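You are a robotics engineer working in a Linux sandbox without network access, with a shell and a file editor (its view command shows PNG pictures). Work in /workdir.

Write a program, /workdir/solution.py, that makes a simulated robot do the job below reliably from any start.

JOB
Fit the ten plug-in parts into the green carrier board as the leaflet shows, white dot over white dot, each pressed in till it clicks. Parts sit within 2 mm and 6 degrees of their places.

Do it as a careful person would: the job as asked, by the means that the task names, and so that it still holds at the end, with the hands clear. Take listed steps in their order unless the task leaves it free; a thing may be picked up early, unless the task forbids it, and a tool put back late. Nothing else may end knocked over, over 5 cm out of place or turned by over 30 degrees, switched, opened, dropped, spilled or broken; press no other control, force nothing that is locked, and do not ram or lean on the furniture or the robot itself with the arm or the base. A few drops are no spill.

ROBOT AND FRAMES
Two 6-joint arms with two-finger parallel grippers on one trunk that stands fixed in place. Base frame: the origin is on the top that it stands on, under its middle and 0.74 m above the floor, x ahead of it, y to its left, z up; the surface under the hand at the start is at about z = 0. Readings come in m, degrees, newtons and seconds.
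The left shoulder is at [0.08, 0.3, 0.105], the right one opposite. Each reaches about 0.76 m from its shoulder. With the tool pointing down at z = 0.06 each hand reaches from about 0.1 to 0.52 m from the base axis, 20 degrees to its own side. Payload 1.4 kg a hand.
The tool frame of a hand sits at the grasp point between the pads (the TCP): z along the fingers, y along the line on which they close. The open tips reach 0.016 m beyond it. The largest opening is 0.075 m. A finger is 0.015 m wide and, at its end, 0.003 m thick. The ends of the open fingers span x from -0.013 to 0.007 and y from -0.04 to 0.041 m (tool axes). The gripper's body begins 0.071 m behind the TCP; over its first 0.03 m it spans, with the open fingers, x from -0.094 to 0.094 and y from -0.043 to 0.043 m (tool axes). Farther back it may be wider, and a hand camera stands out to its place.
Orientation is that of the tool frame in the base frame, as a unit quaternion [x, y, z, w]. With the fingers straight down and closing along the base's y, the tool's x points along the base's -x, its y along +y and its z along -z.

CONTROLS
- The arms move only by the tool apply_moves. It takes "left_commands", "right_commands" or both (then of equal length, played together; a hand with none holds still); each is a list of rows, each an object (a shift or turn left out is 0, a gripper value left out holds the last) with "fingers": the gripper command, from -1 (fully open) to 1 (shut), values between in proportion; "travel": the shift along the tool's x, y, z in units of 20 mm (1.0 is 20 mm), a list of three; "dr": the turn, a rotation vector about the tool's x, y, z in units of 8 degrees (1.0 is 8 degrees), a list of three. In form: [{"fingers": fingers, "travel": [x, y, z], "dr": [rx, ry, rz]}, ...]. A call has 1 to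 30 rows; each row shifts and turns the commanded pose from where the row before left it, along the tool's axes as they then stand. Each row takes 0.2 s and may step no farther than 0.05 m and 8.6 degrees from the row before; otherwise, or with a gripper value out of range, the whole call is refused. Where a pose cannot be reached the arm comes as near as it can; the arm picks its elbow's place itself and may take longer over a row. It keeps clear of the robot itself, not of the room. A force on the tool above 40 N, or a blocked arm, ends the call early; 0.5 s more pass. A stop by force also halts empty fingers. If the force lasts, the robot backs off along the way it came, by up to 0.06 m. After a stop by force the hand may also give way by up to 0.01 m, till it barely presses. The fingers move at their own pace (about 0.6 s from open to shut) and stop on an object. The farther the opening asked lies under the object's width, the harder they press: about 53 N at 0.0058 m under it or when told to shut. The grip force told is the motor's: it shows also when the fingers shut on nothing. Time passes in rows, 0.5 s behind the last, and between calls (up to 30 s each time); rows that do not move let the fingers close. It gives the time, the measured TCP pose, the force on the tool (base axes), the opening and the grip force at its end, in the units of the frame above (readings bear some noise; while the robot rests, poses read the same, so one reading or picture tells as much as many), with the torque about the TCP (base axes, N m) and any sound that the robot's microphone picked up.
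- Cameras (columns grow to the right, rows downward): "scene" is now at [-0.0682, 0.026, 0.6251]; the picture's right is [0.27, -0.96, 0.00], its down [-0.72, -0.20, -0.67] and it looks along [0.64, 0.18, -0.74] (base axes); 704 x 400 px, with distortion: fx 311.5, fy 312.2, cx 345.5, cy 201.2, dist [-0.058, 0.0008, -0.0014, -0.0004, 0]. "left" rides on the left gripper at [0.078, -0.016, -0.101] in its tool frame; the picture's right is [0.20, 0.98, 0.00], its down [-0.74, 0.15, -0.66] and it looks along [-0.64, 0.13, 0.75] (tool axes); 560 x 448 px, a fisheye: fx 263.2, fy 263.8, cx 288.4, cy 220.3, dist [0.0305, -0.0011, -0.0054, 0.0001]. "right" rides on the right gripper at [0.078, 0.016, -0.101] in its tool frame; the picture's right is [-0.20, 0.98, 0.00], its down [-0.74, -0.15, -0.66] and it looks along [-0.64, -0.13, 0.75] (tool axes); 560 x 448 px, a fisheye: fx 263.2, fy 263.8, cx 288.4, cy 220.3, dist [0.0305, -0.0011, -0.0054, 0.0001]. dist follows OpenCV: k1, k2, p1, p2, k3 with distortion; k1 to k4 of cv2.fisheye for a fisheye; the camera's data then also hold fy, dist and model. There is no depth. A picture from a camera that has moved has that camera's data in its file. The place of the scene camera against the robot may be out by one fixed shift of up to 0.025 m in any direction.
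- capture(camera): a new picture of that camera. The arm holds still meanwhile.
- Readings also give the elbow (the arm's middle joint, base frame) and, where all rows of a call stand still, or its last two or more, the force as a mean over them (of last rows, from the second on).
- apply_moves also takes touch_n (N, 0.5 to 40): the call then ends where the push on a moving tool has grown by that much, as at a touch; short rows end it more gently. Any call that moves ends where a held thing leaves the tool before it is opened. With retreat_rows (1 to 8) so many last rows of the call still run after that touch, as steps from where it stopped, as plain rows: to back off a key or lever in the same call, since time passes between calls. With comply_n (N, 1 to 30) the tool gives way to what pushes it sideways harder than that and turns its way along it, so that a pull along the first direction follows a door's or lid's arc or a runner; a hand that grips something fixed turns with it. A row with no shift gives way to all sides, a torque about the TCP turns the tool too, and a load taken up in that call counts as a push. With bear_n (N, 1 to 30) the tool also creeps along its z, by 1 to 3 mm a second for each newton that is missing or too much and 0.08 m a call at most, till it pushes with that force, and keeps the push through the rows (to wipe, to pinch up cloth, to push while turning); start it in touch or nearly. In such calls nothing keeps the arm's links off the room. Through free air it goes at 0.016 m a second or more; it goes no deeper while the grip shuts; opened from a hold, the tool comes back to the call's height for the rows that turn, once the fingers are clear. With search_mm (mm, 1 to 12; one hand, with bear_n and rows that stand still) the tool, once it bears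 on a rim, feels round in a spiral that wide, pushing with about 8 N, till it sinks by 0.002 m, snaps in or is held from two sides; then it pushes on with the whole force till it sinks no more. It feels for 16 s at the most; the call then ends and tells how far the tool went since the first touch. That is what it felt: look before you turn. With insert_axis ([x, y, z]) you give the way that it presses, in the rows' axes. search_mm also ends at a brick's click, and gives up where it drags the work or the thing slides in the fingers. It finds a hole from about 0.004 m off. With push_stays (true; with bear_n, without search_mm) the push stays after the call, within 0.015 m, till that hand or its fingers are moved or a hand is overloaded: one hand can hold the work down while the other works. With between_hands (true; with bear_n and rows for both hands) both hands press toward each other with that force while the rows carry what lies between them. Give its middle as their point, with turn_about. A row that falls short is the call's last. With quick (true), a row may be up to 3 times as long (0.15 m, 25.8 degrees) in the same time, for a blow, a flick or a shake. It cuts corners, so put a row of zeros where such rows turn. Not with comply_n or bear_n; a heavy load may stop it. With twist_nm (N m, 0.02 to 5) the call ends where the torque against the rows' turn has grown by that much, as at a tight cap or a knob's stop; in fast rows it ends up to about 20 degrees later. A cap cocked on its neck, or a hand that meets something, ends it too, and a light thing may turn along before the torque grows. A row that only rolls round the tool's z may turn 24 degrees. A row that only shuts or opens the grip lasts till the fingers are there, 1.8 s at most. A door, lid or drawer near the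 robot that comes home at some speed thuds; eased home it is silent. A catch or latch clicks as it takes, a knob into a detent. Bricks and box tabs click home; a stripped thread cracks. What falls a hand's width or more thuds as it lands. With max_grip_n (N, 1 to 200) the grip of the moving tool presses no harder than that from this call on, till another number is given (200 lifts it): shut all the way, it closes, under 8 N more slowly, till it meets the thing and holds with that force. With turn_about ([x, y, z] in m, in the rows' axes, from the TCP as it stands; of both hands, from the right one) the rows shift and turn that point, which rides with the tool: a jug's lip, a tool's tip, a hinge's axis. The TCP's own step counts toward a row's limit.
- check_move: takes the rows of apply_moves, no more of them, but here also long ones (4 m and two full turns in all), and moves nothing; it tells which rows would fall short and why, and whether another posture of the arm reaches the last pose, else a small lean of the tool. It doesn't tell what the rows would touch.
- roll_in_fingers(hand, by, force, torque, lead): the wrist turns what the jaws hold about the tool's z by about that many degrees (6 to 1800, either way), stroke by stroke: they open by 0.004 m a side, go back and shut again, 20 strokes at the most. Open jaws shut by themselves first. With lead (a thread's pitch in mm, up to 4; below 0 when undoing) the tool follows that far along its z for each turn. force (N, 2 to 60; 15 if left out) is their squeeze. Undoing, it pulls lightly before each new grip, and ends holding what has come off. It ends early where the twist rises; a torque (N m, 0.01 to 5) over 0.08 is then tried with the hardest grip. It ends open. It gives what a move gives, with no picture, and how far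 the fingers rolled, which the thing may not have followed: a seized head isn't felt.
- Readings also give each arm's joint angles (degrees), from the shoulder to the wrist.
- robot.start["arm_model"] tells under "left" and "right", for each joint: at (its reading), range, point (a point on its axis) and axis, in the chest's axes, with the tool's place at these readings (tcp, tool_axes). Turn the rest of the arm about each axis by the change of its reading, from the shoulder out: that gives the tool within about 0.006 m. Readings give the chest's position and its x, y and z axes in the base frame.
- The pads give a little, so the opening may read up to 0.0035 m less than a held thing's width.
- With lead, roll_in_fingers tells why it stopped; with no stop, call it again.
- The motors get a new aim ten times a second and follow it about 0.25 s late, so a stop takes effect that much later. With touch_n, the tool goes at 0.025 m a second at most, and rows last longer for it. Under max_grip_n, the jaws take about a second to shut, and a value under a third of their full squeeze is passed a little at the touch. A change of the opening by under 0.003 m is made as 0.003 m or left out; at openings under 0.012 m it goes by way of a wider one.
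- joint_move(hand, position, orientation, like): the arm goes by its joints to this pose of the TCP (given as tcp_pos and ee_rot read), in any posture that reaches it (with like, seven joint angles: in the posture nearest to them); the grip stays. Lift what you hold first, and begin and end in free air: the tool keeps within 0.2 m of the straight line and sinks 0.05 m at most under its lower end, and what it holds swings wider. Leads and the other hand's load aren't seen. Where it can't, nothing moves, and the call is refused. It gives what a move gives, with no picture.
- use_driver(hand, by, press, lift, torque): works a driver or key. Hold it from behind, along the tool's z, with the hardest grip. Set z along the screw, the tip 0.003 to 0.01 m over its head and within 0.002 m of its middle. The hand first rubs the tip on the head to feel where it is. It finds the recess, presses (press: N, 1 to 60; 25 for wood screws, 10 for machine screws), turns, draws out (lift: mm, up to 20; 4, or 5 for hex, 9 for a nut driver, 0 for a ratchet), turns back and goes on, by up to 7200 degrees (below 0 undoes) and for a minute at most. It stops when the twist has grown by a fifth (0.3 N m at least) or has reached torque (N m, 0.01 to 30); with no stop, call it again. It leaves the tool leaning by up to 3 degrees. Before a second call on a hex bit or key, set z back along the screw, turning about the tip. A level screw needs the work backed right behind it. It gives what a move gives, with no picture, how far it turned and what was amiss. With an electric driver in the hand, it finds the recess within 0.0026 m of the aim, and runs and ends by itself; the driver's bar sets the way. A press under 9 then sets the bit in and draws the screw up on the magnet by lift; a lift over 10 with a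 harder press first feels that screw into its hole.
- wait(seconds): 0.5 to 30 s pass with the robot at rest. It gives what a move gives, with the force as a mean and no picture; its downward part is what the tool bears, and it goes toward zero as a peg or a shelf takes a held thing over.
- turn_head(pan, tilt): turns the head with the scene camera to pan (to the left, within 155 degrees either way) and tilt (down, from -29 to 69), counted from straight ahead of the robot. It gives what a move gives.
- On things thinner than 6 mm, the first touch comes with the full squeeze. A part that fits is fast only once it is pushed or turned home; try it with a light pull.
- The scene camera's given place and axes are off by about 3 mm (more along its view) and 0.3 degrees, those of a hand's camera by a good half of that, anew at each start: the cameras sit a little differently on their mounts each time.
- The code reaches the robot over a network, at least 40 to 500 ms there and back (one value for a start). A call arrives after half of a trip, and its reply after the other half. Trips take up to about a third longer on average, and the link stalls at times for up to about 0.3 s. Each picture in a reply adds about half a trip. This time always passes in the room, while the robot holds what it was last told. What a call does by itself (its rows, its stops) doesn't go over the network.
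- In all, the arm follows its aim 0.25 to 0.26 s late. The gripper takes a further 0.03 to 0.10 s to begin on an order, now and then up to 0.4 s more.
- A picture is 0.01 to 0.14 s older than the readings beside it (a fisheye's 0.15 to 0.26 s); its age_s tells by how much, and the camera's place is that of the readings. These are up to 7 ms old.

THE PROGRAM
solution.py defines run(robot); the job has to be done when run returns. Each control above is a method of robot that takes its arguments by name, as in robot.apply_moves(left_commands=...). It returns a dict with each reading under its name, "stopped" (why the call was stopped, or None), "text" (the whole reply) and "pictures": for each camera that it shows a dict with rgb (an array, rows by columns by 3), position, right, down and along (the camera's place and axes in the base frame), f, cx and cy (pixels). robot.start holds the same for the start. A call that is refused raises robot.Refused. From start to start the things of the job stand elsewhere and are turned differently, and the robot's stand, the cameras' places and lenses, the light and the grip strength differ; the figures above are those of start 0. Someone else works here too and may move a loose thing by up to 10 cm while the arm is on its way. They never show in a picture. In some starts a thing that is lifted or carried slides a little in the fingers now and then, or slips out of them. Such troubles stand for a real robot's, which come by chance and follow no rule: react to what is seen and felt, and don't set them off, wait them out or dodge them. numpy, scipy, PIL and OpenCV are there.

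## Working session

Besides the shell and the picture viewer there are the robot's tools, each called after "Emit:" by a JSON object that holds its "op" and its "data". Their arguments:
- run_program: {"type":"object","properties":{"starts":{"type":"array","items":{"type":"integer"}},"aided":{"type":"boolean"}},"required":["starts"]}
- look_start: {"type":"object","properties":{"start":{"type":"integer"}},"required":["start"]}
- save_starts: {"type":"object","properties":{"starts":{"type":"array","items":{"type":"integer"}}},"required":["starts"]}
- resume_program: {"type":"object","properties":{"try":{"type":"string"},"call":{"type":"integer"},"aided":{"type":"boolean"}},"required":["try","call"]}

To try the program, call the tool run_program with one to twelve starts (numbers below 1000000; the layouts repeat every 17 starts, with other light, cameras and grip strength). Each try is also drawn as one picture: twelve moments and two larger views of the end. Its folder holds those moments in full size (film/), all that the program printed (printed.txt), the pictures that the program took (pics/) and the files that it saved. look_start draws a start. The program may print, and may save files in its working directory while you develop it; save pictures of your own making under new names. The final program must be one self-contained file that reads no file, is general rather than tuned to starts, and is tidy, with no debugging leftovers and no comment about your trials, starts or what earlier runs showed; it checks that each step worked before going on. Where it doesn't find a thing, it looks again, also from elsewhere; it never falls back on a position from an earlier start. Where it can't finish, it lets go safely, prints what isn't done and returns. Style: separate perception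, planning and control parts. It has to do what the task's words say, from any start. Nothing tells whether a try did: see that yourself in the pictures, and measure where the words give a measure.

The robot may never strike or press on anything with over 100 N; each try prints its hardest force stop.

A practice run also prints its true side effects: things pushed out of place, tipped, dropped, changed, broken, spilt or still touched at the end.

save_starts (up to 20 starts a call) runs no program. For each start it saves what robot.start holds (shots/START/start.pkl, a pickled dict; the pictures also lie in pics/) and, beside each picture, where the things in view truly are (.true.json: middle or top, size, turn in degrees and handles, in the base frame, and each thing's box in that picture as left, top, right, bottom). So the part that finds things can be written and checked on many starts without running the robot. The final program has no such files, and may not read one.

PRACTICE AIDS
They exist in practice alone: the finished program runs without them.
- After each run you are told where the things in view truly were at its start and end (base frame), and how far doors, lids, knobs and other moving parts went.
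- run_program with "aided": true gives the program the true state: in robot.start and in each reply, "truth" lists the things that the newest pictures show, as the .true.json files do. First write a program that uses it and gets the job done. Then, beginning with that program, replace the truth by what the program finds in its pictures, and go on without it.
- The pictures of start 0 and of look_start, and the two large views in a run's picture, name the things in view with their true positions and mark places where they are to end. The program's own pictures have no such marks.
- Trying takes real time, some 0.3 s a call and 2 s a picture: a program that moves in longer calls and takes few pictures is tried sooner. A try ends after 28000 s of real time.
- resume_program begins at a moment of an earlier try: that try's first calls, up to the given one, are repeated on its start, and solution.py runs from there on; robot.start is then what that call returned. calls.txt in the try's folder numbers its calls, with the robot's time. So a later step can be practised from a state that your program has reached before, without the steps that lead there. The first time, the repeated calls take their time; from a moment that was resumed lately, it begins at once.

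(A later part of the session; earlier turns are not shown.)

```bash
cd /workdir && cat src/b_things.py src/c_render.py
```

```text
# Colours of a material's upward and sideways faces, as multiples of the table's colour.
MATERIALS = {
    "green": ((0.22, 0.62, 0.42), (0.15, 0.40, 0.28)),
    "grey": ((0.62, 0.70, 0.95), (0.40, 0.45, 0.60)),
    "white": ((1.20, 1.33, 1.65), (0.75, 0.82, 0.98)),
    "print": ((0.75, 1.00, 1.10), (0.75, 1.00, 1.10)),
    "lining": ((0.50, 0.55, 0.65), (0.50, 0.55, 0.65)),
    "dark": ((0.15, 0.17, 0.20), (0.13, 0.14, 0.16)),
    "black": ((0.25, 0.28, 0.36), (0.15, 0.17, 0.21)),
    "red": ((0.92, 0.25, 0.30), (0.60, 0.15, 0.18)),
    "blue": ((0.32, 0.62, 1.35), (0.12, 0.25, 0.65)),
    "navy": ((0.18, 0.40, 1.10), (0.10, 0.22, 0.60)),
    "purple": ((0.65, 0.32, 1.10), (0.40, 0.18, 0.70)),
    "yellow": ((1.15, 1.05, 0.20), (0.75, 0.65, 0.10)),
    "orange": ((1.25, 0.72, 0.25), (0.85, 0.45, 0.14)),
    "teal": ((0.25, 0.95, 1.00), (0.12, 0.55, 0.55)),
    "metal": ((0.90, 1.00, 1.25), (0.65, 0.70, 0.82)),
    "copper": ((0.70, 0.35, 0.18), (0.55, 0.26, 0.12)),
    "finger": ((0.27, 0.30, 0.38), (0.27, 0.30, 0.38)),
}

BOARD_HEIGHT = 0.018      # top of the green board over the table
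SOCKET_HEIGHT = 5.7
SOCKET_WALL = 2.2

# Plug-in modules: length and width. Each has a long header at -x, a short one and the dot at +x.
MODULES = {"driver": (28, 24), "regulator": (34, 22), "processor": (56, 26), "sensor": (22, 18), "radio": (38, 20)}

# The board's places in the order of the leaflet: part, middle, field colour, label width.
# The board's x runs to the right along its rows, its y from the buzzer's row to the drivers'.
Place = namedtuple("Place", "kind at colour label")
PLACES = [Place(*place) for place in (
    ("driver", (-71.8, 44.8), "red", 24), ("driver", (-25.8, 44.8), "red", 24), ("driver", (20.1, 44.8), "red", 24),
    ("regulator", (69.0, 44.8), "blue", 31),
    ("processor", (-57.9, -1.0), "black", 32),
    ("sensor", (8.15, -1.0), "purple", 20.5),
    ("radio", (64.1, -1.0), "yellow", 16),
    ("relay", (-58.0, -44.95), "orange", 17), ("fuse", (0.1, -44.95), "teal", 13), ("buzzer", (58.1, -44.95), "black", 21))]


def seat_on_board(place):
    return shift(*np.multiply(PLACES[place].at, MM), 0)


@lru_cache(None)
def board_model():
    model = Model()
    model.add("plate", "grey", (0, 0), (237, 170.5), (-BOARD_HEIGHT / MM, -11))
    model.add("board", "green", (0, 0), (203.7, 141), (-1.6, 0))

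    def socket(name, at, size, floor):
        model.add(name, "white", at, np.add(size, SOCKET_WALL * (1 + np.ndim(size))), (0, SOCKET_HEIGHT))
        model.hollow(name, "lining", floor, at, size, 0.3)

    for index, (kind, (x, y), colour, label) in enumerate(PLACES):
        if kind in MODULES:
            length, width = MODULES[kind]
            field, end = (length + 8.8, width + 8.8), length / 2 - 2.5
            socket((index, "long"), (x - end, y), (5.3, width + 0.25), "dark")
            socket((index, "short"), (x + end, y + 3), (5.3, width - 5.75), "dark")
            model.add((index, "dot"), "white", (x + end, y - width / 2 + 1.27), 2.43, (0, 0.1))
        else:
            field, size = {"relay": ((29, 23), (20.2, 14.2)), "fuse": ((29, 18), (20.2, 9.2)),
                           "buzzer": ((27, 27), 9.3)}[kind]
            socket(index, (x, y), size, colour)
        model.add("outline", "white", (x, y), np.add(field, 1), (0, 0.03))
        model.add(index, colour, (x, y), field, (0, 0.06))
        model.add("label", "print", (x, y - field[1] / 2 - 3.4), (label, 3.7), (0, 0.03))
    return model.done()


# ---- The parts. Each has its origin under the middle of its plug, and the board's axes once it is seated.

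HEADER_HEIGHT, PCB_TOP = 7.2, 8.8
PLUGS = {"relay": (24, 18, 25), "fuse": (22, 10, 20), "buzzer": (18, 18, 17)}
PCB_COLOURS = {"driver": "red", "regulator": "navy", "processor": "black", "sensor": "purple", "radio": "yellow"}

# What stands on each module: material, middle, size or radius, height over the PCB.
COMPONENTS = {
    "driver": [("metal", (0, 0), (15.1, 15.1), 1.6)] + [("metal", (3.4 * i, 0), (1.55, 15.1), 11.8) for i in range(-2, 3)],
    "regulator": [("black", (-4.7, 0.5), (11.2, 11.2), 7.7), ("metal", (5.9, 4.8), 3.7, 10.7),
                  ("metal", (5.9, -4.7), 3.7, 10.7)],
    "processor": [("metal", (-2.4, 0.2), (22.2, 17.7), 3.2), ("metal", (16.4, -9), (8, 6.5), 3.7),
                  ("black", (16, 4.4), (7.3, 6.4), 1.2)],
    "sensor": [("white", (0, 0), (9.5, 13.6), 8.8)],
    "radio": [("metal", (-3.9, 0.5), (14, 14.8), 3), ("copper", (9.8, 1.8), 2.5, 11)],
}


@lru_cache(None)
def part_model(kind):
    model = Model()
    if kind == "buzzer":
        return model.add("body", "black", (0, 0), 8.75, (0, 17)).add("hole", "metal", (0, 0), 1.4, (17, 17.1)).done()
    if kind in PLUGS:
        length, width, height = PLUGS[kind]
        plug, body, size = ("black", "orange", (19.7, 13.8)) if kind == "relay" else ("teal", "teal", (19.8, 8.6))
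        model.add("plug", plug, (0, 0), size, (0, 7)).add("body", body, (0, 0), (length, width), (7, height))
        if kind == "fuse":
            model.add("print", "print", (0, 0), (16, 5.5), (height, height + 0.1))
        return model.done()
    length, width = MODULES[kind]
    model.add("long", "black", (2.5 - length / 2, 0), (5, width - 0.4), (0, HEADER_HEIGHT))
    model.add("short", "black", (length / 2 - 2.5, 3), (5, width - 6.4), (0, HEADER_HEIGHT))
    model.add("pcb", PCB_COLOURS[kind], (0, 0), (length, width), (HEADER_HEIGHT, PCB_TOP))
    model.add("dot", "white", (length / 2 - 3, 3 - width / 2), 2.5, (PCB_TOP, PCB_TOP + 0.15))
    for index, (material, at, size, height) in enumerate(COMPONENTS[kind]):
        model.add(index if kind != "driver" else index > 0, material, at, size, (PCB_TOP, PCB_TOP + height))
    if kind == "sensor":
        top = PCB_TOP + COMPONENTS[kind][0][3]
        model.add("arrow", "dark", (0, -1.8), (2, 6), (top, top + 0.1))
        model.add_hull("arrow", "dark", [(x, y, z) for x, y in ((-3.3, 0.5), (3.3, 0.5), (0, 5.5)) for z in (top, top + 0.1)])
    return model.done()


# How many ways round a part fits its socket.
SYMMETRY = {**dict.fromkeys(MODULES, 1), "relay": 2, "fuse": 2, "buzzer": 12}

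# Grips from above: the direction of closing, width, height of the fingertips, whether they leave the socket free.
TOP_GRIPS = {
    "driver": [(0, 15.1, 11.5, True), (90, 15.1, 11.5, True)],
    "sensor": [(0, 9.5, 10.8, True), (90, 13.6, 10.8, True)],
    "regulator": [(0, 34, 3.5, False), (90, 22, 4.5, True)],
    "processor": [(0, 56, 3.5, False), (90, 26, 4, True)],
    "radio": [(0, 38, 3.5, False), (90, 20, 4, True)],
    "relay": [(0, 24, 13, True), (90, 18, 13, True)],
    "fuse": [(0, 22, 11.5, True), (90, 10, 11.5, True)],
    "buzzer": [(angle, 17.5, 11, True) for angle in range(0, 180, 30)],
}

# Grips for a part that lies: the axis of closing, width, where the pads go.
SIDE_GRIPS = {
    **{kind: [(X, length, (0, 1, 5.5)), (Y, width, (0, 0, 7))] for kind, (length, width) in MODULES.items()},
    "relay": [(X, 24, (0, 0, 15)), (Y, 18, (0, 0, 15)), (Z, 25, (0, 0, 12.5))],
    "fuse": [(X, 22, (0, 0, 13)), (Y, 10, (0, 0, 13)), (Z, 20, (0, 0, 10))],
    "buzzer": [(X, 18, (0, 0, 8.5)), (Y, 18, (0, 0, 8.5)), (Z, 17, (0, 0, 8.5))],
}


@lru_cache(None)
def resting_faces(kind):
    """The poses of a part that stands, lies on a side, stands on an end or is upside down, over the origin."""
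    model, faces = part_model(kind), []
    for turn in [np.eye(4), *spin(X, rad([90, -90])), *spin(Y, rad([90, -90])), spin(X, np.pi)]:
        middle, corners = carry(turn, model.middle), carry(turn, model.outline)
        faces.append(shift(-middle[X], -middle[Y], -corners[:, Z].min()) @ turn)
    return faces


# ---- The gripper, in the tool's frame. A finger's sections: z, back, inner and outer front, inner and outer face.

FINGER_SECTIONS = [(15.7, -4.5, 5.0, 7.1, 0.17, 2.15), (-11.3, -31.9, 12.4, 6.3, 0.7, 7.6), (-50, -56, 20.5, 7, 4.6, 24)]
FINGER_ROOT = [(-26, -42, 14, 6, 3, 13), (-48, -60, 20, 11, 3, 27), (-75, -70, 22, 20, 2, 27)]


def add_fingers(model, sections, opening):
    rings = [[(back, inner, z), (back, outer, z), (front, inner, z), (corner, outer, z)]
             for z, back, front, corner, inner, outer in sections]
    for side in (-1, 1):
        for upper, lower in zip(rings, rings[1:]):
            model.add_hull(side, "finger", (np.array(upper + lower) + (0, opening / 2, 0)) * (1, side, 1))
    return model


@lru_cache(64)
def finger_model(opening):
    return add_fingers(Model(), FINGER_SECTIONS, opening).done()


@lru_cache(64)
def gripper_bulk(opening):
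    """A generous shape round the gripper behind its fingertips."""
    model = add_fingers(Model(), FINGER_ROOT, opening)
    return model.add("body", "finger", (-36, 0), (116, 100), (-200, -63)).done()
# =============================================================================
# PERCEPTION: pictures, drawing the models, fitting them
# =============================================================================

FISHEYE_EDGE = rad(59)    # beyond this angle a hand's picture goes dark
LENS_BLUR = 1.0           # pixels
PIXELS_PER_SAMPLE = 12    # neighbouring pixels that together tell as much as one free sample


class Picture:
    """One camera picture with its lens model."""

    _ray_tables = {}

    def __init__(self, data):
        self.rgb = np.asarray(data["rgb"], np.float32) / 255
        self.focal = np.array([data["f"], data.get("fy", data["f"])])
        self.centre = np.array([data["cx"], data["cy"]])
        self.dist = np.asarray(data.get("dist", np.zeros(5)), float)
        self.fisheye = data.get("model") == "fisheye"
        u, _, v = np.linalg.svd(np.array([data["right"], data["down"], data["along"]]).T)
        self.given = frame(u @ v, data["position"])
        self.size = self.rgb.shape[1], self.rgb.shape[0]
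        self.valid = np.ones(self.rgb.shape[:2], bool)
        if self.fisheye:
            self.valid = self.ray_table(1)[..., 2] > np.cos(FISHEYE_EDGE)

    def project(self, points):
        """Pixels of points that are given in the camera's frame."""
        k = self.dist
        if self.fisheye:
            radius = np.hypot(points[..., 0], points[..., 1]) + 1e-12
            angle = np.minimum(np.arctan2(radius, points[..., 2]), 1.6)
            gain = angle * np.polyval([k[3], k[2], k[1], k[0], 1], angle ** 2) / radius
            flat = points[..., :2] * gain[..., None]
        else:
            flat = np.clip(points[..., :2] / np.maximum(points[..., 2:], 1e-3), -1.6, 1.6)
            flat = flat + self._distortion(flat)
        return flat * self.focal + self.centre

    def _distortion(self, flat):
        k, x, y = self.dist, flat[..., 0], flat[..., 1]
        r2 = x * x + y * y
        radial = r2 * (k[0] + r2 * (k[1] + r2 * k[4]))
        return np.stack([x * radial + 2 * k[2] * x * y + k[3] * (r2 + 2 * x * x),
                         y * radial + 2 * k[3] * x * y + k[2] * (r2 + 2 * y * y)], -1)

    def rays(self, pixels):
        """Unit rays through pixels, in the camera's frame."""
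        k, seen = self.dist, (np.asarray(pixels, float) - self.centre) / self.focal
        if self.fisheye:
            angle = radius = norm(seen, axis=-1, keepdims=True) + 1e-12
            for _ in range(5):
                angle = radius / np.polyval([k[3], k[2], k[1], k[0], 1], angle ** 2)
            return np.concatenate([seen * np.sin(angle) / radius, np.cos(angle)], -1)
        flat = seen
        for _ in range(8):
            flat = seen - self._distortion(flat)
        ray = np.concatenate([flat, np.ones_like(flat[..., :1])], -1)
        return ray / norm(ray, axis=-1, keepdims=True)

    def ray_table(self, fine):
        """Rays for the whole picture, fine x fine of them to a pixel."""
        key = (fine, self.size, *self.focal, *self.centre, *self.dist)
        if key not in self._ray_tables:
            axes = [(np.arange(n * fine) + 0.5) / fine - 0.5 for n in self.size]
            rows = [self.rays(np.stack([axes[0], np.full_like(axes[0], y)], -1)) for y in axes[1]]
            self._ray_tables[key] = np.array(rows, np.float32)
        return self._ray_tables[key]

    def window(self, points, margin):
        """The pixel box (left, top, right, bottom) round some points."""
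        pixels = self.project(points)
        low = np.clip(np.floor(pixels.min(0)) - margin, 0, self.size)
        high = np.clip(np.ceil(pixels.max(0)) + margin + 1, 0, self.size)
        return tuple(int(v) for v in (*low, *high))

    def pixel_jacobian(self, points):
        step = 1e-5
        return np.stack([self.project(points + step * axis) - self.project(points - step * axis)
                         for axis in np.eye(3)], -1) / (2 * step)


def blur(image, sigma):
    return cv2.GaussianBlur(image, (0, 0), sigma, borderType=cv2.BORDER_REPLICATE) if sigma else image


def grow(mask, pixels):
    kernel = cv2.getStructuringElement(cv2.MORPH_ELLIPSE, (2 * pixels + 1,) * 2)
    return cv2.dilate(mask.astype(np.uint8), kernel) > 0


def sample(image, pixels):
    pixels = pixels.astype(np.float32)
    return cv2.remap(image, pixels[:, :1], pixels[:, 1:], cv2.INTER_LINEAR,
                     borderMode=cv2.BORDER_REPLICATE)[:, 0]


def extreme(values, rows, pick, better):
    """Per pixel, the least or greatest of some planes' values, and that plane."""
    best, plane = values[rows[0]], np.full(values.shape[1:], rows[0], np.int16)
    for row in rows[1:]:
        plane[better(values[row], best)] = row
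        best = pick(best, values[row])
    return best, plane


def cut(planes, camera, rays):
    """Inverse distances at which rays enter and leave a convex body, with the planes met."""
    slack = planes[:, 3] - planes[:, :3] @ camera[:3, 3]
    slack[np.abs(slack) < 1e-7] = 1e-7
    slopes = (planes[:, :3] @ camera[:3, :3] / slack[:, None]).astype(np.float32)
    values = (slopes @ rays.reshape(-1, 3).T).reshape(len(planes), *rays.shape[:2])
    front, back = np.flatnonzero(slack < 0), np.flatnonzero(slack > 0)
    if not len(front):
        nothing = np.zeros(rays.shape[:2], np.float32)
        return nothing, nothing.astype(np.int16), nothing, values
    enter, plane = extreme(values, front, np.minimum, np.less)
    leave = np.maximum(values[back].max(0), 0) if len(back) else np.zeros_like(enter)
    return enter, plane, leave, (values, back)


class Drawing:
    """Models ray-cast into a window of a picture: which face each ray meets, and how near."""

    def __init__(self, picture, items, window, fine=2):
        self.picture, self.window, self.fine = picture, window, fine
        left, top, right, bottom = window
        self.pixels = np.s_[top:bottom, left:right]
        rays = picture.ray_table(fine)[top * fine:bottom * fine, left * fine:right * fine]
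        self.face = np.zeros(rays.shape[:2], np.int16)
        self.nearness = np.zeros(rays.shape[:2], np.float32)
        self.owner = np.concatenate([[-1]] + [np.full(len(m.tags), i) for i, (m, _) in enumerate(items)])
        self.expected = np.vstack([[1, 1, 1]] + [model.colours((picture.given @ pose)[Z, :3]) for model, pose in items],
                                  dtype=np.float32)
        first = 1
        for model, pose in items:
            self._draw(model, pose, rays, first)
            first += len(model.tags)

    def _draw(self, model, pose, rays, first):
        camera = inv(pose)
        probes = self.picture.project(carry(pose, model.probes)) - self.window[:2]
        limit = rays.shape[1], rays.shape[0]
        low, high = probes.min(1), probes.max(1)
        margin = 1.5 + 0.02 * (high - low).max(1, keepdims=True)
        low = np.clip((low - margin) * self.fine, 0, limit).astype(int)
        high = np.clip((high + margin + 1) * self.fine, 0, limit).astype(int)
        for solid, (x0, y0), (x1, y1) in zip(model.solids, low, high):
            if x1 <= x0 or y1 <= y0:
                continue
            area = np.s_[y0:y1, x0:x1]
            enter, plane, leave, _ = cut(solid.planes, camera, rays[area])
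            hit, face = enter > leave, solid.faces[plane]
            if solid.hollow is not None and hit.any():
                mouth, _, wall, (values, back) = cut(solid.hollow.planes, camera, rays[area])
                inside = (mouth >= enter) & (wall < enter)
                plane = extreme(values, back, np.maximum, np.greater)[1]
                enter = np.where(inside, wall, enter)
                face = np.where(inside, solid.hollow.faces[plane], face)
            hit &= enter > self.nearness[area]
            np.copyto(self.nearness[area], enter, where=hit)
            np.copyto(self.face[area], face + np.int16(first), where=hit)

    def shrink(self, image):
        left, top, right, bottom = self.window
        return cv2.resize(image, (right - left, bottom - top), interpolation=cv2.INTER_AREA)

    def paint(self, colours, sigma):
        return blur(self.shrink(np.take(colours, self.face, axis=0)), sigma)

    def cover(self, item):
        """The share of each pixel that shows one of the items."""
        return self.shrink(np.take((self.owner == item).astype(np.float32), self.face))

    def shares(self):
        """A sparse matrix: the share of each pixel that each face covers."""
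        height, width = (n // self.fine for n in self.face.shape)
        faces = self.face.reshape(height, self.fine, width, self.fine).transpose(0, 2, 1, 3).ravel()
        count = self.fine ** 2
        return sparse.csr_matrix((np.full(len(faces), 1 / count, np.float32), faces.astype(np.int32),
                                  np.arange(0, len(faces) + 1, count)), (height * width, len(self.owner)))

    def seen_colours(self, usable, start, trust):
        """The colour of each face as the picture shows it; small faces stay near their start colour."""
        shares, image = self.shares(), self.picture.rgb[self.pixels]
        weight = usable.astype(np.float32)
        area = (shares.T @ weight.ravel())[:, None]
        colours = start.copy()
        for _ in range(4):
            drawn = blur((shares @ colours).reshape(image.shape), LENS_BLUR)
            error = blur((image - drawn) * weight[..., None], LENS_BLUR)
            colours += (shares.T @ error.reshape(-1, 3) + trust * (start - colours)) / (area + trust)
        return np.clip(colours, 0, 1)

    def nearest_surface(self, reach):
        """For each pixel, the distance to the nearest surface within reach, and the item it belongs to."""
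        middle = np.s_[self.fine // 2::self.fine, self.fine // 2::self.fine]
        nearness, owner = self.nearness[middle], self.owner[self.face[middle]]
        kernel = cv2.getStructuringElement(cv2.MORPH_ELLIPSE, (2 * reach + 1,) * 2)
        best, whose = np.zeros_like(nearness), np.full(owner.shape, -1)
        for item in np.unique(owner[owner >= 0]):
            near = cv2.dilate(np.where(owner == item, nearness, 0).astype(np.float32), kernel)
            whose[near > best] = item
            best = np.maximum(best, near)
        return 1 / np.maximum(best, 1e-3), whose


def band_pass(image, usable, sigma):
    """An image smoothed by sigma, and freed from slow changes of light and of contrast."""
    weight = usable.astype(np.float32)

    def smooth(values, width):
        return blur(values * weight[..., None], width).reshape(values.shape) / (blur(weight, width)[..., None] + 1e-4)

    image = np.maximum(image, 0.01) ** 0.6
    detail = smooth(image, sigma) - 0.85 * smooth(image, 2.5 + 2 * sigma)
    return 0.1 * detail / np.sqrt(smooth((detail ** 2).sum(-1, keepdims=True), 2 + 2 * sigma) + 0.02 ** 2)


class Match:
    """A drawing set against the picture, to pull one of its items into place."""

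    def __init__(self, drawing, item, pose, colours, usable, sigma, most=5000):
        picture = self.picture = drawing.picture
        self.corner = np.array(drawing.window[:2])
        self.seen = band_pass(picture.rgb[drawing.pixels], usable, sigma)
        self.drawn = band_pass(drawing.paint(colours, LENS_BLUR), usable, sigma)
        slope = np.stack([cv2.Scharr(self.drawn, cv2.CV_32F, *d) / 32 for d in ((1, 0), (0, 1))], -1)
        reach = int(round(1.5 + sigma))
        distance, whose = drawing.nearest_surface(reach)
        strength = np.sqrt((slope ** 2).sum((2, 3))) * ((whose == item) & ~grow(~usable, reach - 1))
        rows, cols = np.nonzero(strength > max(0.06 * strength.max(), 1e-3))
        keep = np.s_[::len(rows) // most + 1]
        rows, cols = self.at = rows[keep], cols[keep]
        self.count = len(rows)
        points = picture.ray_table(1)[drawing.pixels][rows, cols] * distance[rows, cols, None]
        self.points = carry(inv(pose), points)
        self.template = self.drawn[rows, cols]
        along = slope[rows, cols] @ (picture.pixel_jacobian(points.astype(float)) @ pose[:3, :3])
        self.jacobian = np.concatenate([along, np.cross(self.points[:, None], along)], -1)

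    def residual(self, pose):
        return sample(self.seen, self.picture.project(carry(pose, self.points)) - self.corner) - self.template

    def normal_equations(self, pose):
        """The information matrix and the pull on the item's twist."""
        error = self.residual(pose)
        size = (error ** 2).sum(1)
        scale = max(np.median(size), 1e-4)
        weight = 1 / (scale + size / 3) / PIXELS_PER_SAMPLE
        weighted = (self.jacobian * weight[:, None, None]).reshape(-1, 6)
        return weighted.T @ self.jacobian.reshape(-1, 6), -weighted.T @ error.ravel()

    def agreement(self, pose):
        """The correlation of drawn and seen, 1 at best."""
        drawn = self.template - self.template.mean(0)
        seen = self.residual(pose) + self.template
        seen -= seen.mean(0)
        return float((drawn * seen).sum() / (norm(drawn) * norm(seen) + 1e-9))
```

```bash
cd /workdir && cat src/d_views.py src/d_z_finding.py
```

```text
Fit = namedtuple("Fit", "pose agreement information")
NO_FIT = Fit(None, 0.0, None)


def belief(pose, axes, shifts_mm, turns_deg):
    """The information matrix for a pose's twist, from its spreads along and about some axes."""
    turn = np.kron(np.eye(2), axes[:3, :3].T @ pose[:3, :3])
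    return turn.T @ np.diag(np.r_[np.multiply(shifts_mm, MM), rad(turns_deg)] ** -2.0) @ turn


class View:
    """A picture with the place of its camera, the pixels that may be used and what is known to stand in it."""

    def __init__(self, picture, camera, usable, props=()):
        self.picture, self.camera, self.usable, self.props = picture, camera, usable, list(props)
        self._grounds = {}
        self.light = self._table_colour()

    def _meet(self, rays, height):
        rays = rays @ self.camera[:3, :3].T
        return place_of(self.camera) + rays * (height - self.camera[Z, 3]) / np.minimum(rays[..., Z:], -1e-3)

    def point_at(self, pixel, height):
        return self._meet(self.picture.rays(pixel), height)

    def ground(self, height=0.0, step=1):
        """For each pixel, the point of a level plane that it shows."""
        if (height, step) not in self._grounds:
            self._grounds[height, step] = self._meet(self.picture.ray_table(1)[::step, ::step], height)
        return self._grounds[height, step]

    def _table_colour(self):
        """The commonest light, warm colour in the work area."""
        chosen = self.usable[::3, ::3] & in_work_area(self.ground(step=3))
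        colours = self.picture.rgb[::3, ::3][chosen if chosen.sum() > 200 else self.usable[::3, ::3]]
        warmth = np.log((colours[:, :2] + 0.02) / (colours[:, 1:] + 0.02))
        warm = (np.abs(warmth - (0.12, 0.22)) < (0.17, 0.16)).all(1) & (colours[:, 1] > 0.2)
        return np.median(colours[warm] if warm.sum() > 50 else colours, 0)

    @cached_property
    def contrast(self):
        """For each pixel, its colour as a multiple of the table's colour round about."""
        smooth, table = blur(self.picture.rgb, 0.7) + 0.02, self.light + 0.02
        for tint, darkest, sigma in ((0.16, 0.35, 6), (0.1, 0.7, 3)):
            weight = (table_like(smooth / table, tint, darkest) & self.usable).astype(np.float32)
            weight = cv2.erode(weight, np.ones((3, 3)))[::4, ::4, None].repeat(3, -1)
            known = blur(smooth[::4, ::4] * weight, sigma) + 1e-3 * (self.light + 0.02)
            table = cv2.resize(known / (blur(weight, sigma) + 1e-3), self.picture.size)
        return smooth / table

    @cached_property
    def bare(self):
        """Which pixels show the bare table."""
        return table_like(self.contrast, 0.13, 0.55) & self.usable

    def pixels(self, points):
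        return self.picture.project(carry(inv(self.camera), points))

    def sees(self, points):
        """Which of the points fall on usable pixels."""
        local = carry(inv(self.camera), points)
        pixels = np.round(self.picture.project(local)).astype(int)
        inside = (local[..., 2] > 0.01) & ((pixels >= 0) & (pixels < self.picture.size)).all(-1)
        pixels[~inside] = 0
        return inside & self.usable[pixels[..., 1], pixels[..., 0]]

    def shows_bare(self, point, hidden):
        """Whether the table is plainly empty where a thing should be."""
        if not self.sees(point[None])[0] or norm(point - place_of(self.camera)) > 2.2 * self.camera[Z, 3]:
            return False
        col, row = self.pixels(point).round().astype(int)
        return (self.bare & ~hidden)[max(row - 2, 0):row + 3, max(col - 2, 0):col + 3].all()

    def draw(self, model, pose, others=(), fine=2, margin=12):
        """A drawing of the model, with all else that is known, in a window round it; None if it is out of sight."""
        back = inv(self.camera)
        window = self.picture.window(carry(back @ pose, model.outline), margin)
        if min(window[2] - window[0], window[3] - window[1]) < margin + 4:
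            return None
        items = [(m, back @ p) for m, p in [(model, pose), *others, *self.props]]
        return Drawing(self.picture, items, window, fine)

    def fit(self, model, pose, prior, sigmas, others=(), riders=()):
        """Pulls a model onto the picture, coarse to fine. The prior holds it to where it began; riders move with it."""
        anchor, back = pose, inv(self.camera)
        for sigma in sigmas:
            company = [*others, *((rider, pose @ place) for rider, place in riders)]
            drawing = self.draw(model, pose, company, fine=1 if sigma > 2.2 else 2 if sigma > 0.8 else 3)
            if drawing is None:
                return NO_FIT
            usable, colours = self.usable[drawing.pixels], drawing.expected * self.light
            if sigma < 2:
                colours = drawing.seen_colours(usable, colours, 3)
            match = Match(drawing, 0, back @ pose, colours, usable, sigma)
            if match.count < 20:
                return NO_FIT
            for _ in range(12):
                information, pull = match.normal_equations(back @ pose)
                step = np.linalg.solve(information + prior, pull - prior @ twist_between(anchor, pose))
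                pose = nudge(pose, step)
                if norm(step[:3]) < 0.02 * MM:
                    break
        return Fit(pose, match.agreement(back @ pose), information)


def table_like(contrast, tint, darkest):
    logs = np.log(contrast)
    return ((np.hypot(logs[..., 0] - logs[..., 1], logs[..., 2] - logs[..., 1]) < tint)
            & (contrast[..., 1] > darkest) & (contrast[..., 1] < 1.6))


def in_work_area(points):
    return (points[..., 0] > -0.02) & (points[..., 0] < 0.62) & (np.abs(points[..., 1]) < 0.7)


def hand_view(data, arm, joints, opening):
    picture, tool, opening = Picture(data), arm.true_pose(joints), round(max(opening, 0) / MM, 1)
    bulk = Drawing(picture, [(gripper_bulk(round(opening)), inv(arm.mount))], (0, 0, *picture.size), 1)
    return View(picture, tool @ arm.mount, picture.valid & ~grow(bulk.cover(0) > 0, 3), [(finger_model(opening), tool)])


def fit_fingers(view, others):
    """Where the camera sits on the gripper, going by the fingers in its picture."""
    (model, tool), = view.props
    fit = View(view.picture, view.camera, view.usable).fit(
        model, tool, belief(tool, tool, [2] * 3, [0.03] * 3), (3, 2, 1.2, 0.8), others)
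    return NO_FIT if fit.pose is None else fit._replace(pose=inv(fit.pose) @ view.camera)


def fit_board(view, guess, doubt, others=(), riders=()):
    """The board in a hand's view, if it lies within doubt (m) of the guess."""
    model, loose = board_model(), belief(guess, guess, [30] * 3, [6] * 3)
    if doubt > 0.008:
        steps = np.arange(-int(doubt / 0.014), int(doubt / 0.014) + 1) * 0.014
        best = NO_FIT
        for x, y in sorted(itertools.product(steps, steps), key=norm):
            best = max(best, view.fit(model, shift(x, y, 0) @ guess, loose, (9, 6, 4, 2.5), others, riders), key=agreement_of)
            if best.agreement > 0.72:
                break
        guess = best.pose
    fit = NO_FIT if guess is None else view.fit(model, guess, loose, (4, 2.5, 1.9, 1.5, 1, 1), others, riders)
    return fit if fit.agreement > 0.62 else NO_FIT


def facing_camera(view, point):
    """A frame with its z along the line of sight to a point."""
    along = unit(point - place_of(view.camera))
    right = unit(np.cross(view.camera[:3, Y], along))
    return frame(np.array([right, np.cross(along, right), along]).T)


def fit_held(view, model, tool, held, others=()):
    """A held part's pose in the tool's frame. One picture can't tell its distance well, so that is kept, like its turn."""
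    best = NO_FIT
    for x, z in ((0, 0), (0, 0.005), (-0.005, 0), (0.005, 0)):
        pose = tool @ shift(x, 0, z) @ held
        prior = (belief(pose, facing_camera(view, place_of(pose)), (2, 2, 0.05), [np.inf] * 3)
                 + belief(pose, tool, [np.inf, 0.5, np.inf], [0.05] * 3))
        fit = view.fit(model, pose, prior, (3, 2, 1.2, 0.7), others)
        if fit.agreement > best.agreement + 0.05:
            best = fit
        if best.agreement > 0.6:
            break
    return best._replace(pose=inv(tool) @ best.pose) if best.agreement > 0.4 else NO_FIT


def agreement_of(fit):
    return fit.agreement


class Calibration:
    """Finds the board's place and the arms' joint errors together, from the hands' views of the board."""

    def __init__(self, arms, board):
        self.arms, self.first_board, self.board = arms, board, board
        self.sightings = {arm: [] for arm in arms}
        self.state = np.zeros(3 + 12 * len(arms))
        self.spread = np.r_[0.02, 0.02, rad(0.5), np.tile(np.r_[rad([2.5] * 6), [1.0 * MM] * 3, rad([0.15] * 3)], len(arms))]

    def add(self, arm, joints, board_in_camera):
        self.sightings[arm].append((joints, inv(board_in_camera)))
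        self.solve()

    def solve(self):
        self.state = least_squares(self._errors, self.state, x_scale=self.spread, loss="soft_l1", max_nfev=10).x
        self._errors(self.state)

    def _errors(self, state):
        self.board = nudge(self.first_board, np.r_[state[:2], 0, 0, 0, state[2]])
        errors = [state / self.spread]
        for arm, values in zip(self.arms, state[3:].reshape(-1, 12)):
            arm.joint_errors, arm.tool_error = values[:6], nudge(np.eye(4), values[6:])
            if self.sightings[arm]:
                joints, cameras = map(np.array, zip(*self.sightings[arm]))
                twists = twist_between(arm.true_pose(joints), self.board @ cameras @ inv(arm.mount))
                errors.append((twists / np.r_[[0.7 * MM] * 3, [rad(0.2)] * 3]).ravel())
        return np.concatenate(errors)
# =============================================================================
# PERCEPTION: finding the board, the leaflet and the parts
# =============================================================================

Sighting = namedtuple("Sighting", "kind pose score")
LEAFLET_WIDTH, LEAFLET_LEAN = 0.42, rad(27)


def find_board(view):
    """The board in a scene view, wherever and however it lies."""
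    tint, ground = view.picture.rgb / view.light, view.ground(BOARD_HEIGHT)
    green = (tint[..., 1] > 1.6 * tint[..., 0]) & (tint[..., 1] > 1.2 * tint[..., 2]) & in_work_area(ground) & view.usable
    count, labels, stats, _ = cv2.connectedComponentsWithStats(grow(green, 2).astype(np.uint8))
    best = NO_FIT
    for label in 1 + np.argsort(-stats[1:, cv2.CC_STAT_AREA])[:3]:
        middle, size, angle = cv2.minAreaRect(ground[green & (labels == label)][:, :2].astype(np.float32))
        if not 0.1 < max(size) < 0.3:
            continue
        turns = sorted(rad(angle + np.arange(0, 360, 90)), key=np.sin)
        for turn, (x, y) in itertools.product(turns, sorted(itertools.product((0, -0.015, 0.015), repeat=2), key=norm)):
            guess = spin(Z, turn, (middle[0] + x, middle[1] + y, BOARD_HEIGHT))
            fit = view.fit(board_model(), guess, belief(guess, guess, [30, 30, 15], [0.5, 0.5, 8]), (4, 3, 2, 1, 0.6))
            best = max(best, fit, key=agreement_of)
            if best.agreement > 0.75:
                return best
    return best if best.agreement > 0.6 else NO_FIT


def find_leaflet(views):
    """The leaflet's frame, at the middle of its lower edge, where paper meets table; None if it isn't seen."""
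    cell, best, best_score = 0.004, None, 0.4
    ahead, across = np.meshgrid(np.arange(0.25, 0.66, cell), np.arange(-0.8, 0.8, cell), indexing="ij")
    papers = []
    for view in views:
        tint = (blur(view.picture.rgb, 0.7) + 0.02) / (view.light + 0.02)
        papers.append(np.clip(np.log(tint[..., 2] / tint[..., 0]) / 0.14, 0, 1) * (tint[..., 1] > 0.6))
    for yaw in rad(np.arange(-30, 31, 1.5)):
        points = carry(spin(Z, yaw), np.stack([ahead, across, 0 * ahead], -1))
        seen = [view.sees(points).astype(np.float32) for view in views]
        paper = sum(s * cv2.remap(p, view.pixels(points).astype(np.float32), None, cv2.INTER_LINEAR)
                    for view, p, s in zip(views, papers, seen))

        def strip(width, rows, cols=0):
            mean = [cv2.blur(image, (round(width / cell), 3)) for image in (paper, sum(seen))]
            return np.roll((mean[0] + 0.05) / (mean[1] + 0.1), (-rows, -round(cols / cell)), (0, 1))

        beyond = LEAFLET_WIDTH / 2 + 0.02
        score = strip(LEAFLET_WIDTH, 2) - strip(LEAFLET_WIDTH, -2) - 0.15 * (strip(0.03, 2, beyond) + strip(0.03, 2, -beyond))
        score[~in_work_area(points)] = 0
        at = np.unravel_index(score[3:-3].argmax(), score[3:-3].shape)
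        if score[3:-3][at] > best_score:
            best, best_score = spin(Z, yaw, points[3:-3][at]) @ spin(Y, LEAFLET_LEAN), score[3:-3][at]
    return best


def outline_mask(view, blocks=(), rods=()):
    """The pixels that some blocks and rods cover."""
    mask, back = np.zeros(view.usable.shape, np.uint8), inv(view.camera)
    cube = np.array([p for p in itertools.product((-1, -0.5, 0, 0.5, 1), repeat=3) if 1 in np.abs(p)])
    for pose, half in blocks:
        points = carry(back, np.maximum(carry(pose, cube * half), (-np.inf, -np.inf, 0)))
        points = points[points[:, Z] > 0.25 * norm(points, axis=1)]
        if len(points) > 2:
            cv2.fillConvexPoly(mask, cv2.convexHull(view.picture.project(points).round().astype(np.int32)), 1)
    for a, b, radius in rods:
        for point in carry(back, span(a, b, 0.015)):
            if point[Z] > max(0.4 * norm(point), 0.12):
                size = view.picture.focal[0] * radius / (norm(point) if view.picture.fisheye else point[Z])
                cv2.circle(mask, tuple(int(v) for v in view.picture.project(point)), int(size), 1, -1)
    return mask > 0


class Blob:
    """A patch that isn't table, to be explained by one of the parts."""

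    SLIDE = 8

    def __init__(self, view, mask, open_ground):
        self.view, self.mask = view, mask
        self.middle = view.ground(0.01)[mask].mean(0)
        self.pixel_size = norm(self.middle - place_of(view.camera)) / view.picture.focal[0]
        self.whole = open_ground[grow(mask, 2)].mean() > 0.97
        self._open = np.pad(open_ground.astype(np.float32), self.SLIDE)
        seen = (np.sqrt(view.contrast) - 1) * (grow(mask, 3) & open_ground)[..., None]
        self._seen = np.pad(seen.astype(np.float32), ((self.SLIDE,) * 2,) * 2 + ((0, 0),))
        self._energy = (seen ** 2).sum()

    def explain(self, kind, pose, slide=True):
        """The share of the patch's contrast that a part explains, slid to where it does so best."""
        model, view = part_model(kind), self.view
        window = view.picture.window(carry(inv(view.camera) @ pose, model.outline), 3)
        left, top, right, bottom = window
        if min(right - left, bottom - top) < 4:
            return Sighting(kind, pose, -1.0)
        drawing = Drawing(view.picture, [(model, inv(view.camera) @ pose)], window, 1 + (self.pixel_size > 1.2 * MM or not slide))
        drawn = np.sqrt(drawing.paint(drawing.expected, 1.2)) - 1
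        area = np.s_[top:bottom + 2 * self.SLIDE, left:right + 2 * self.SLIDE]
        gain = (2 * cv2.matchTemplate(self._seen[area], drawn, cv2.TM_CCORR)
                - cv2.matchTemplate(self._open[area], (drawn ** 2).sum(-1), cv2.TM_CCORR))
        row, col = np.unravel_index(gain.argmax(), gain.shape) if slide else (self.SLIDE, self.SLIDE)
        middle = carry(pose, model.middle)
        moved = view.point_at(view.pixels(middle) + (col - self.SLIDE, row - self.SLIDE), middle[Z])
        return Sighting(kind, shift(*(moved - middle)) @ pose, gain[row, col] / self._energy)

    def sightings(self, kind, face, yaws):
        return sorted((self.explain(kind, spin(Z, yaw, (*self.middle[:2], 0)) @ face) for yaw in yaws), key=lambda s: -s.score)

    def recall(self, kind, pose):
        """A part that rests as it was seen to, where the patch is."""
        model = part_model(kind)
        offset = (self.middle - carry(pose, model.middle))[:2]
        return self.explain(kind, shift(*offset, -carry(pose, model.outline)[:, Z].min()) @ pose)

    def recognise(self, kinds, tumbled=False):
        """The likeliest parts and poses, best first."""
        ways = [(kind, face) for kind in kinds for face in resting_faces(kind)[:6 if tumbled else 1 + (kind in PLUGS)]]
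        ways.sort(key=lambda way: -self.sightings(*way, rad(np.arange(0, 360, 51.5)))[0].score)
        found = [s for way in ways[:3] for s in self.sightings(*way, rad(np.arange(0, 360, 15)))]
        return sorted(found, key=lambda s: -s.score)

    def pinpoint(self, sightings, others, expected=()):
        """The best of some sightings once each has been fitted closely. The expected ones are always among them."""
        rivals, results = list(expected), []
        for sighting in sightings:
            if sighting.score > sightings[0].score - 0.2 and all(differ(sighting, rival) for rival in rivals):
                rivals.append(sighting)
        for kind, pose, _ in rivals[:5]:
            prior = belief(pose, np.eye(4), [10, 10, 1.5], [0.1, 0.1, 10])
            fit = self.view.fit(part_model(kind), pose, prior, (3, 2, 1.2, 0.7), others)
            if fit.pose is not None:
                score = (fit.agreement + self.explain(kind, fit.pose, slide=False).score) / 2
                results.append(Sighting(kind, fit.pose, score - 10 * max(abs(fit.pose[Z, 3] - pose[Z, 3]) - 0.003, 0)))
        self.results = sorted(results, key=lambda s: -s.score)  # DEBUG
        return max(results, key=lambda s: s.score, default=sightings[0]._replace(score=0.0))


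def differ(a, b):
    """Whether two sightings would look unlike each other."""
    alike = a.pose @ spin(Z, np.linspace(0, 2 * np.pi, SYMMETRY[a.kind], endpoint=False))
    return a.kind != b.kind or norm(twist_between(alike, b.pose)[:, 3:], axis=1).min() > rad(35)


def find_blobs(view, hidden):
    """The patches of a part's size on the table, outside the hidden pixels."""
    ground, camera = view.ground(0.01), place_of(view.camera)
    open_ground = view.usable & ~hidden & in_work_area(ground) & (norm(ground - camera, axis=-1) < 2.2 * camera[Z])
    count, labels, stats, centres = cv2.connectedComponentsWithStats((open_ground & ~view.bare).astype(np.uint8))
    blobs = []
    for label in range(1, count):
        pixel_size = norm(view.point_at(centres[label], 0.01) - place_of(view.camera)) / view.picture.focal[0]
        area, extent = stats[label, cv2.CC_STAT_AREA] * pixel_size ** 2, stats[label, 2:4].max() * pixel_size
        if area > 90 * MM ** 2 and extent < 0.11:
            border = grow(labels == label, 2) & (labels != label)
            if view.bare[border].mean() > 0.4 and in_work_area(ground[border]).all():
                blobs.append(Blob(view, labels == label, open_ground))
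    return blobs
```

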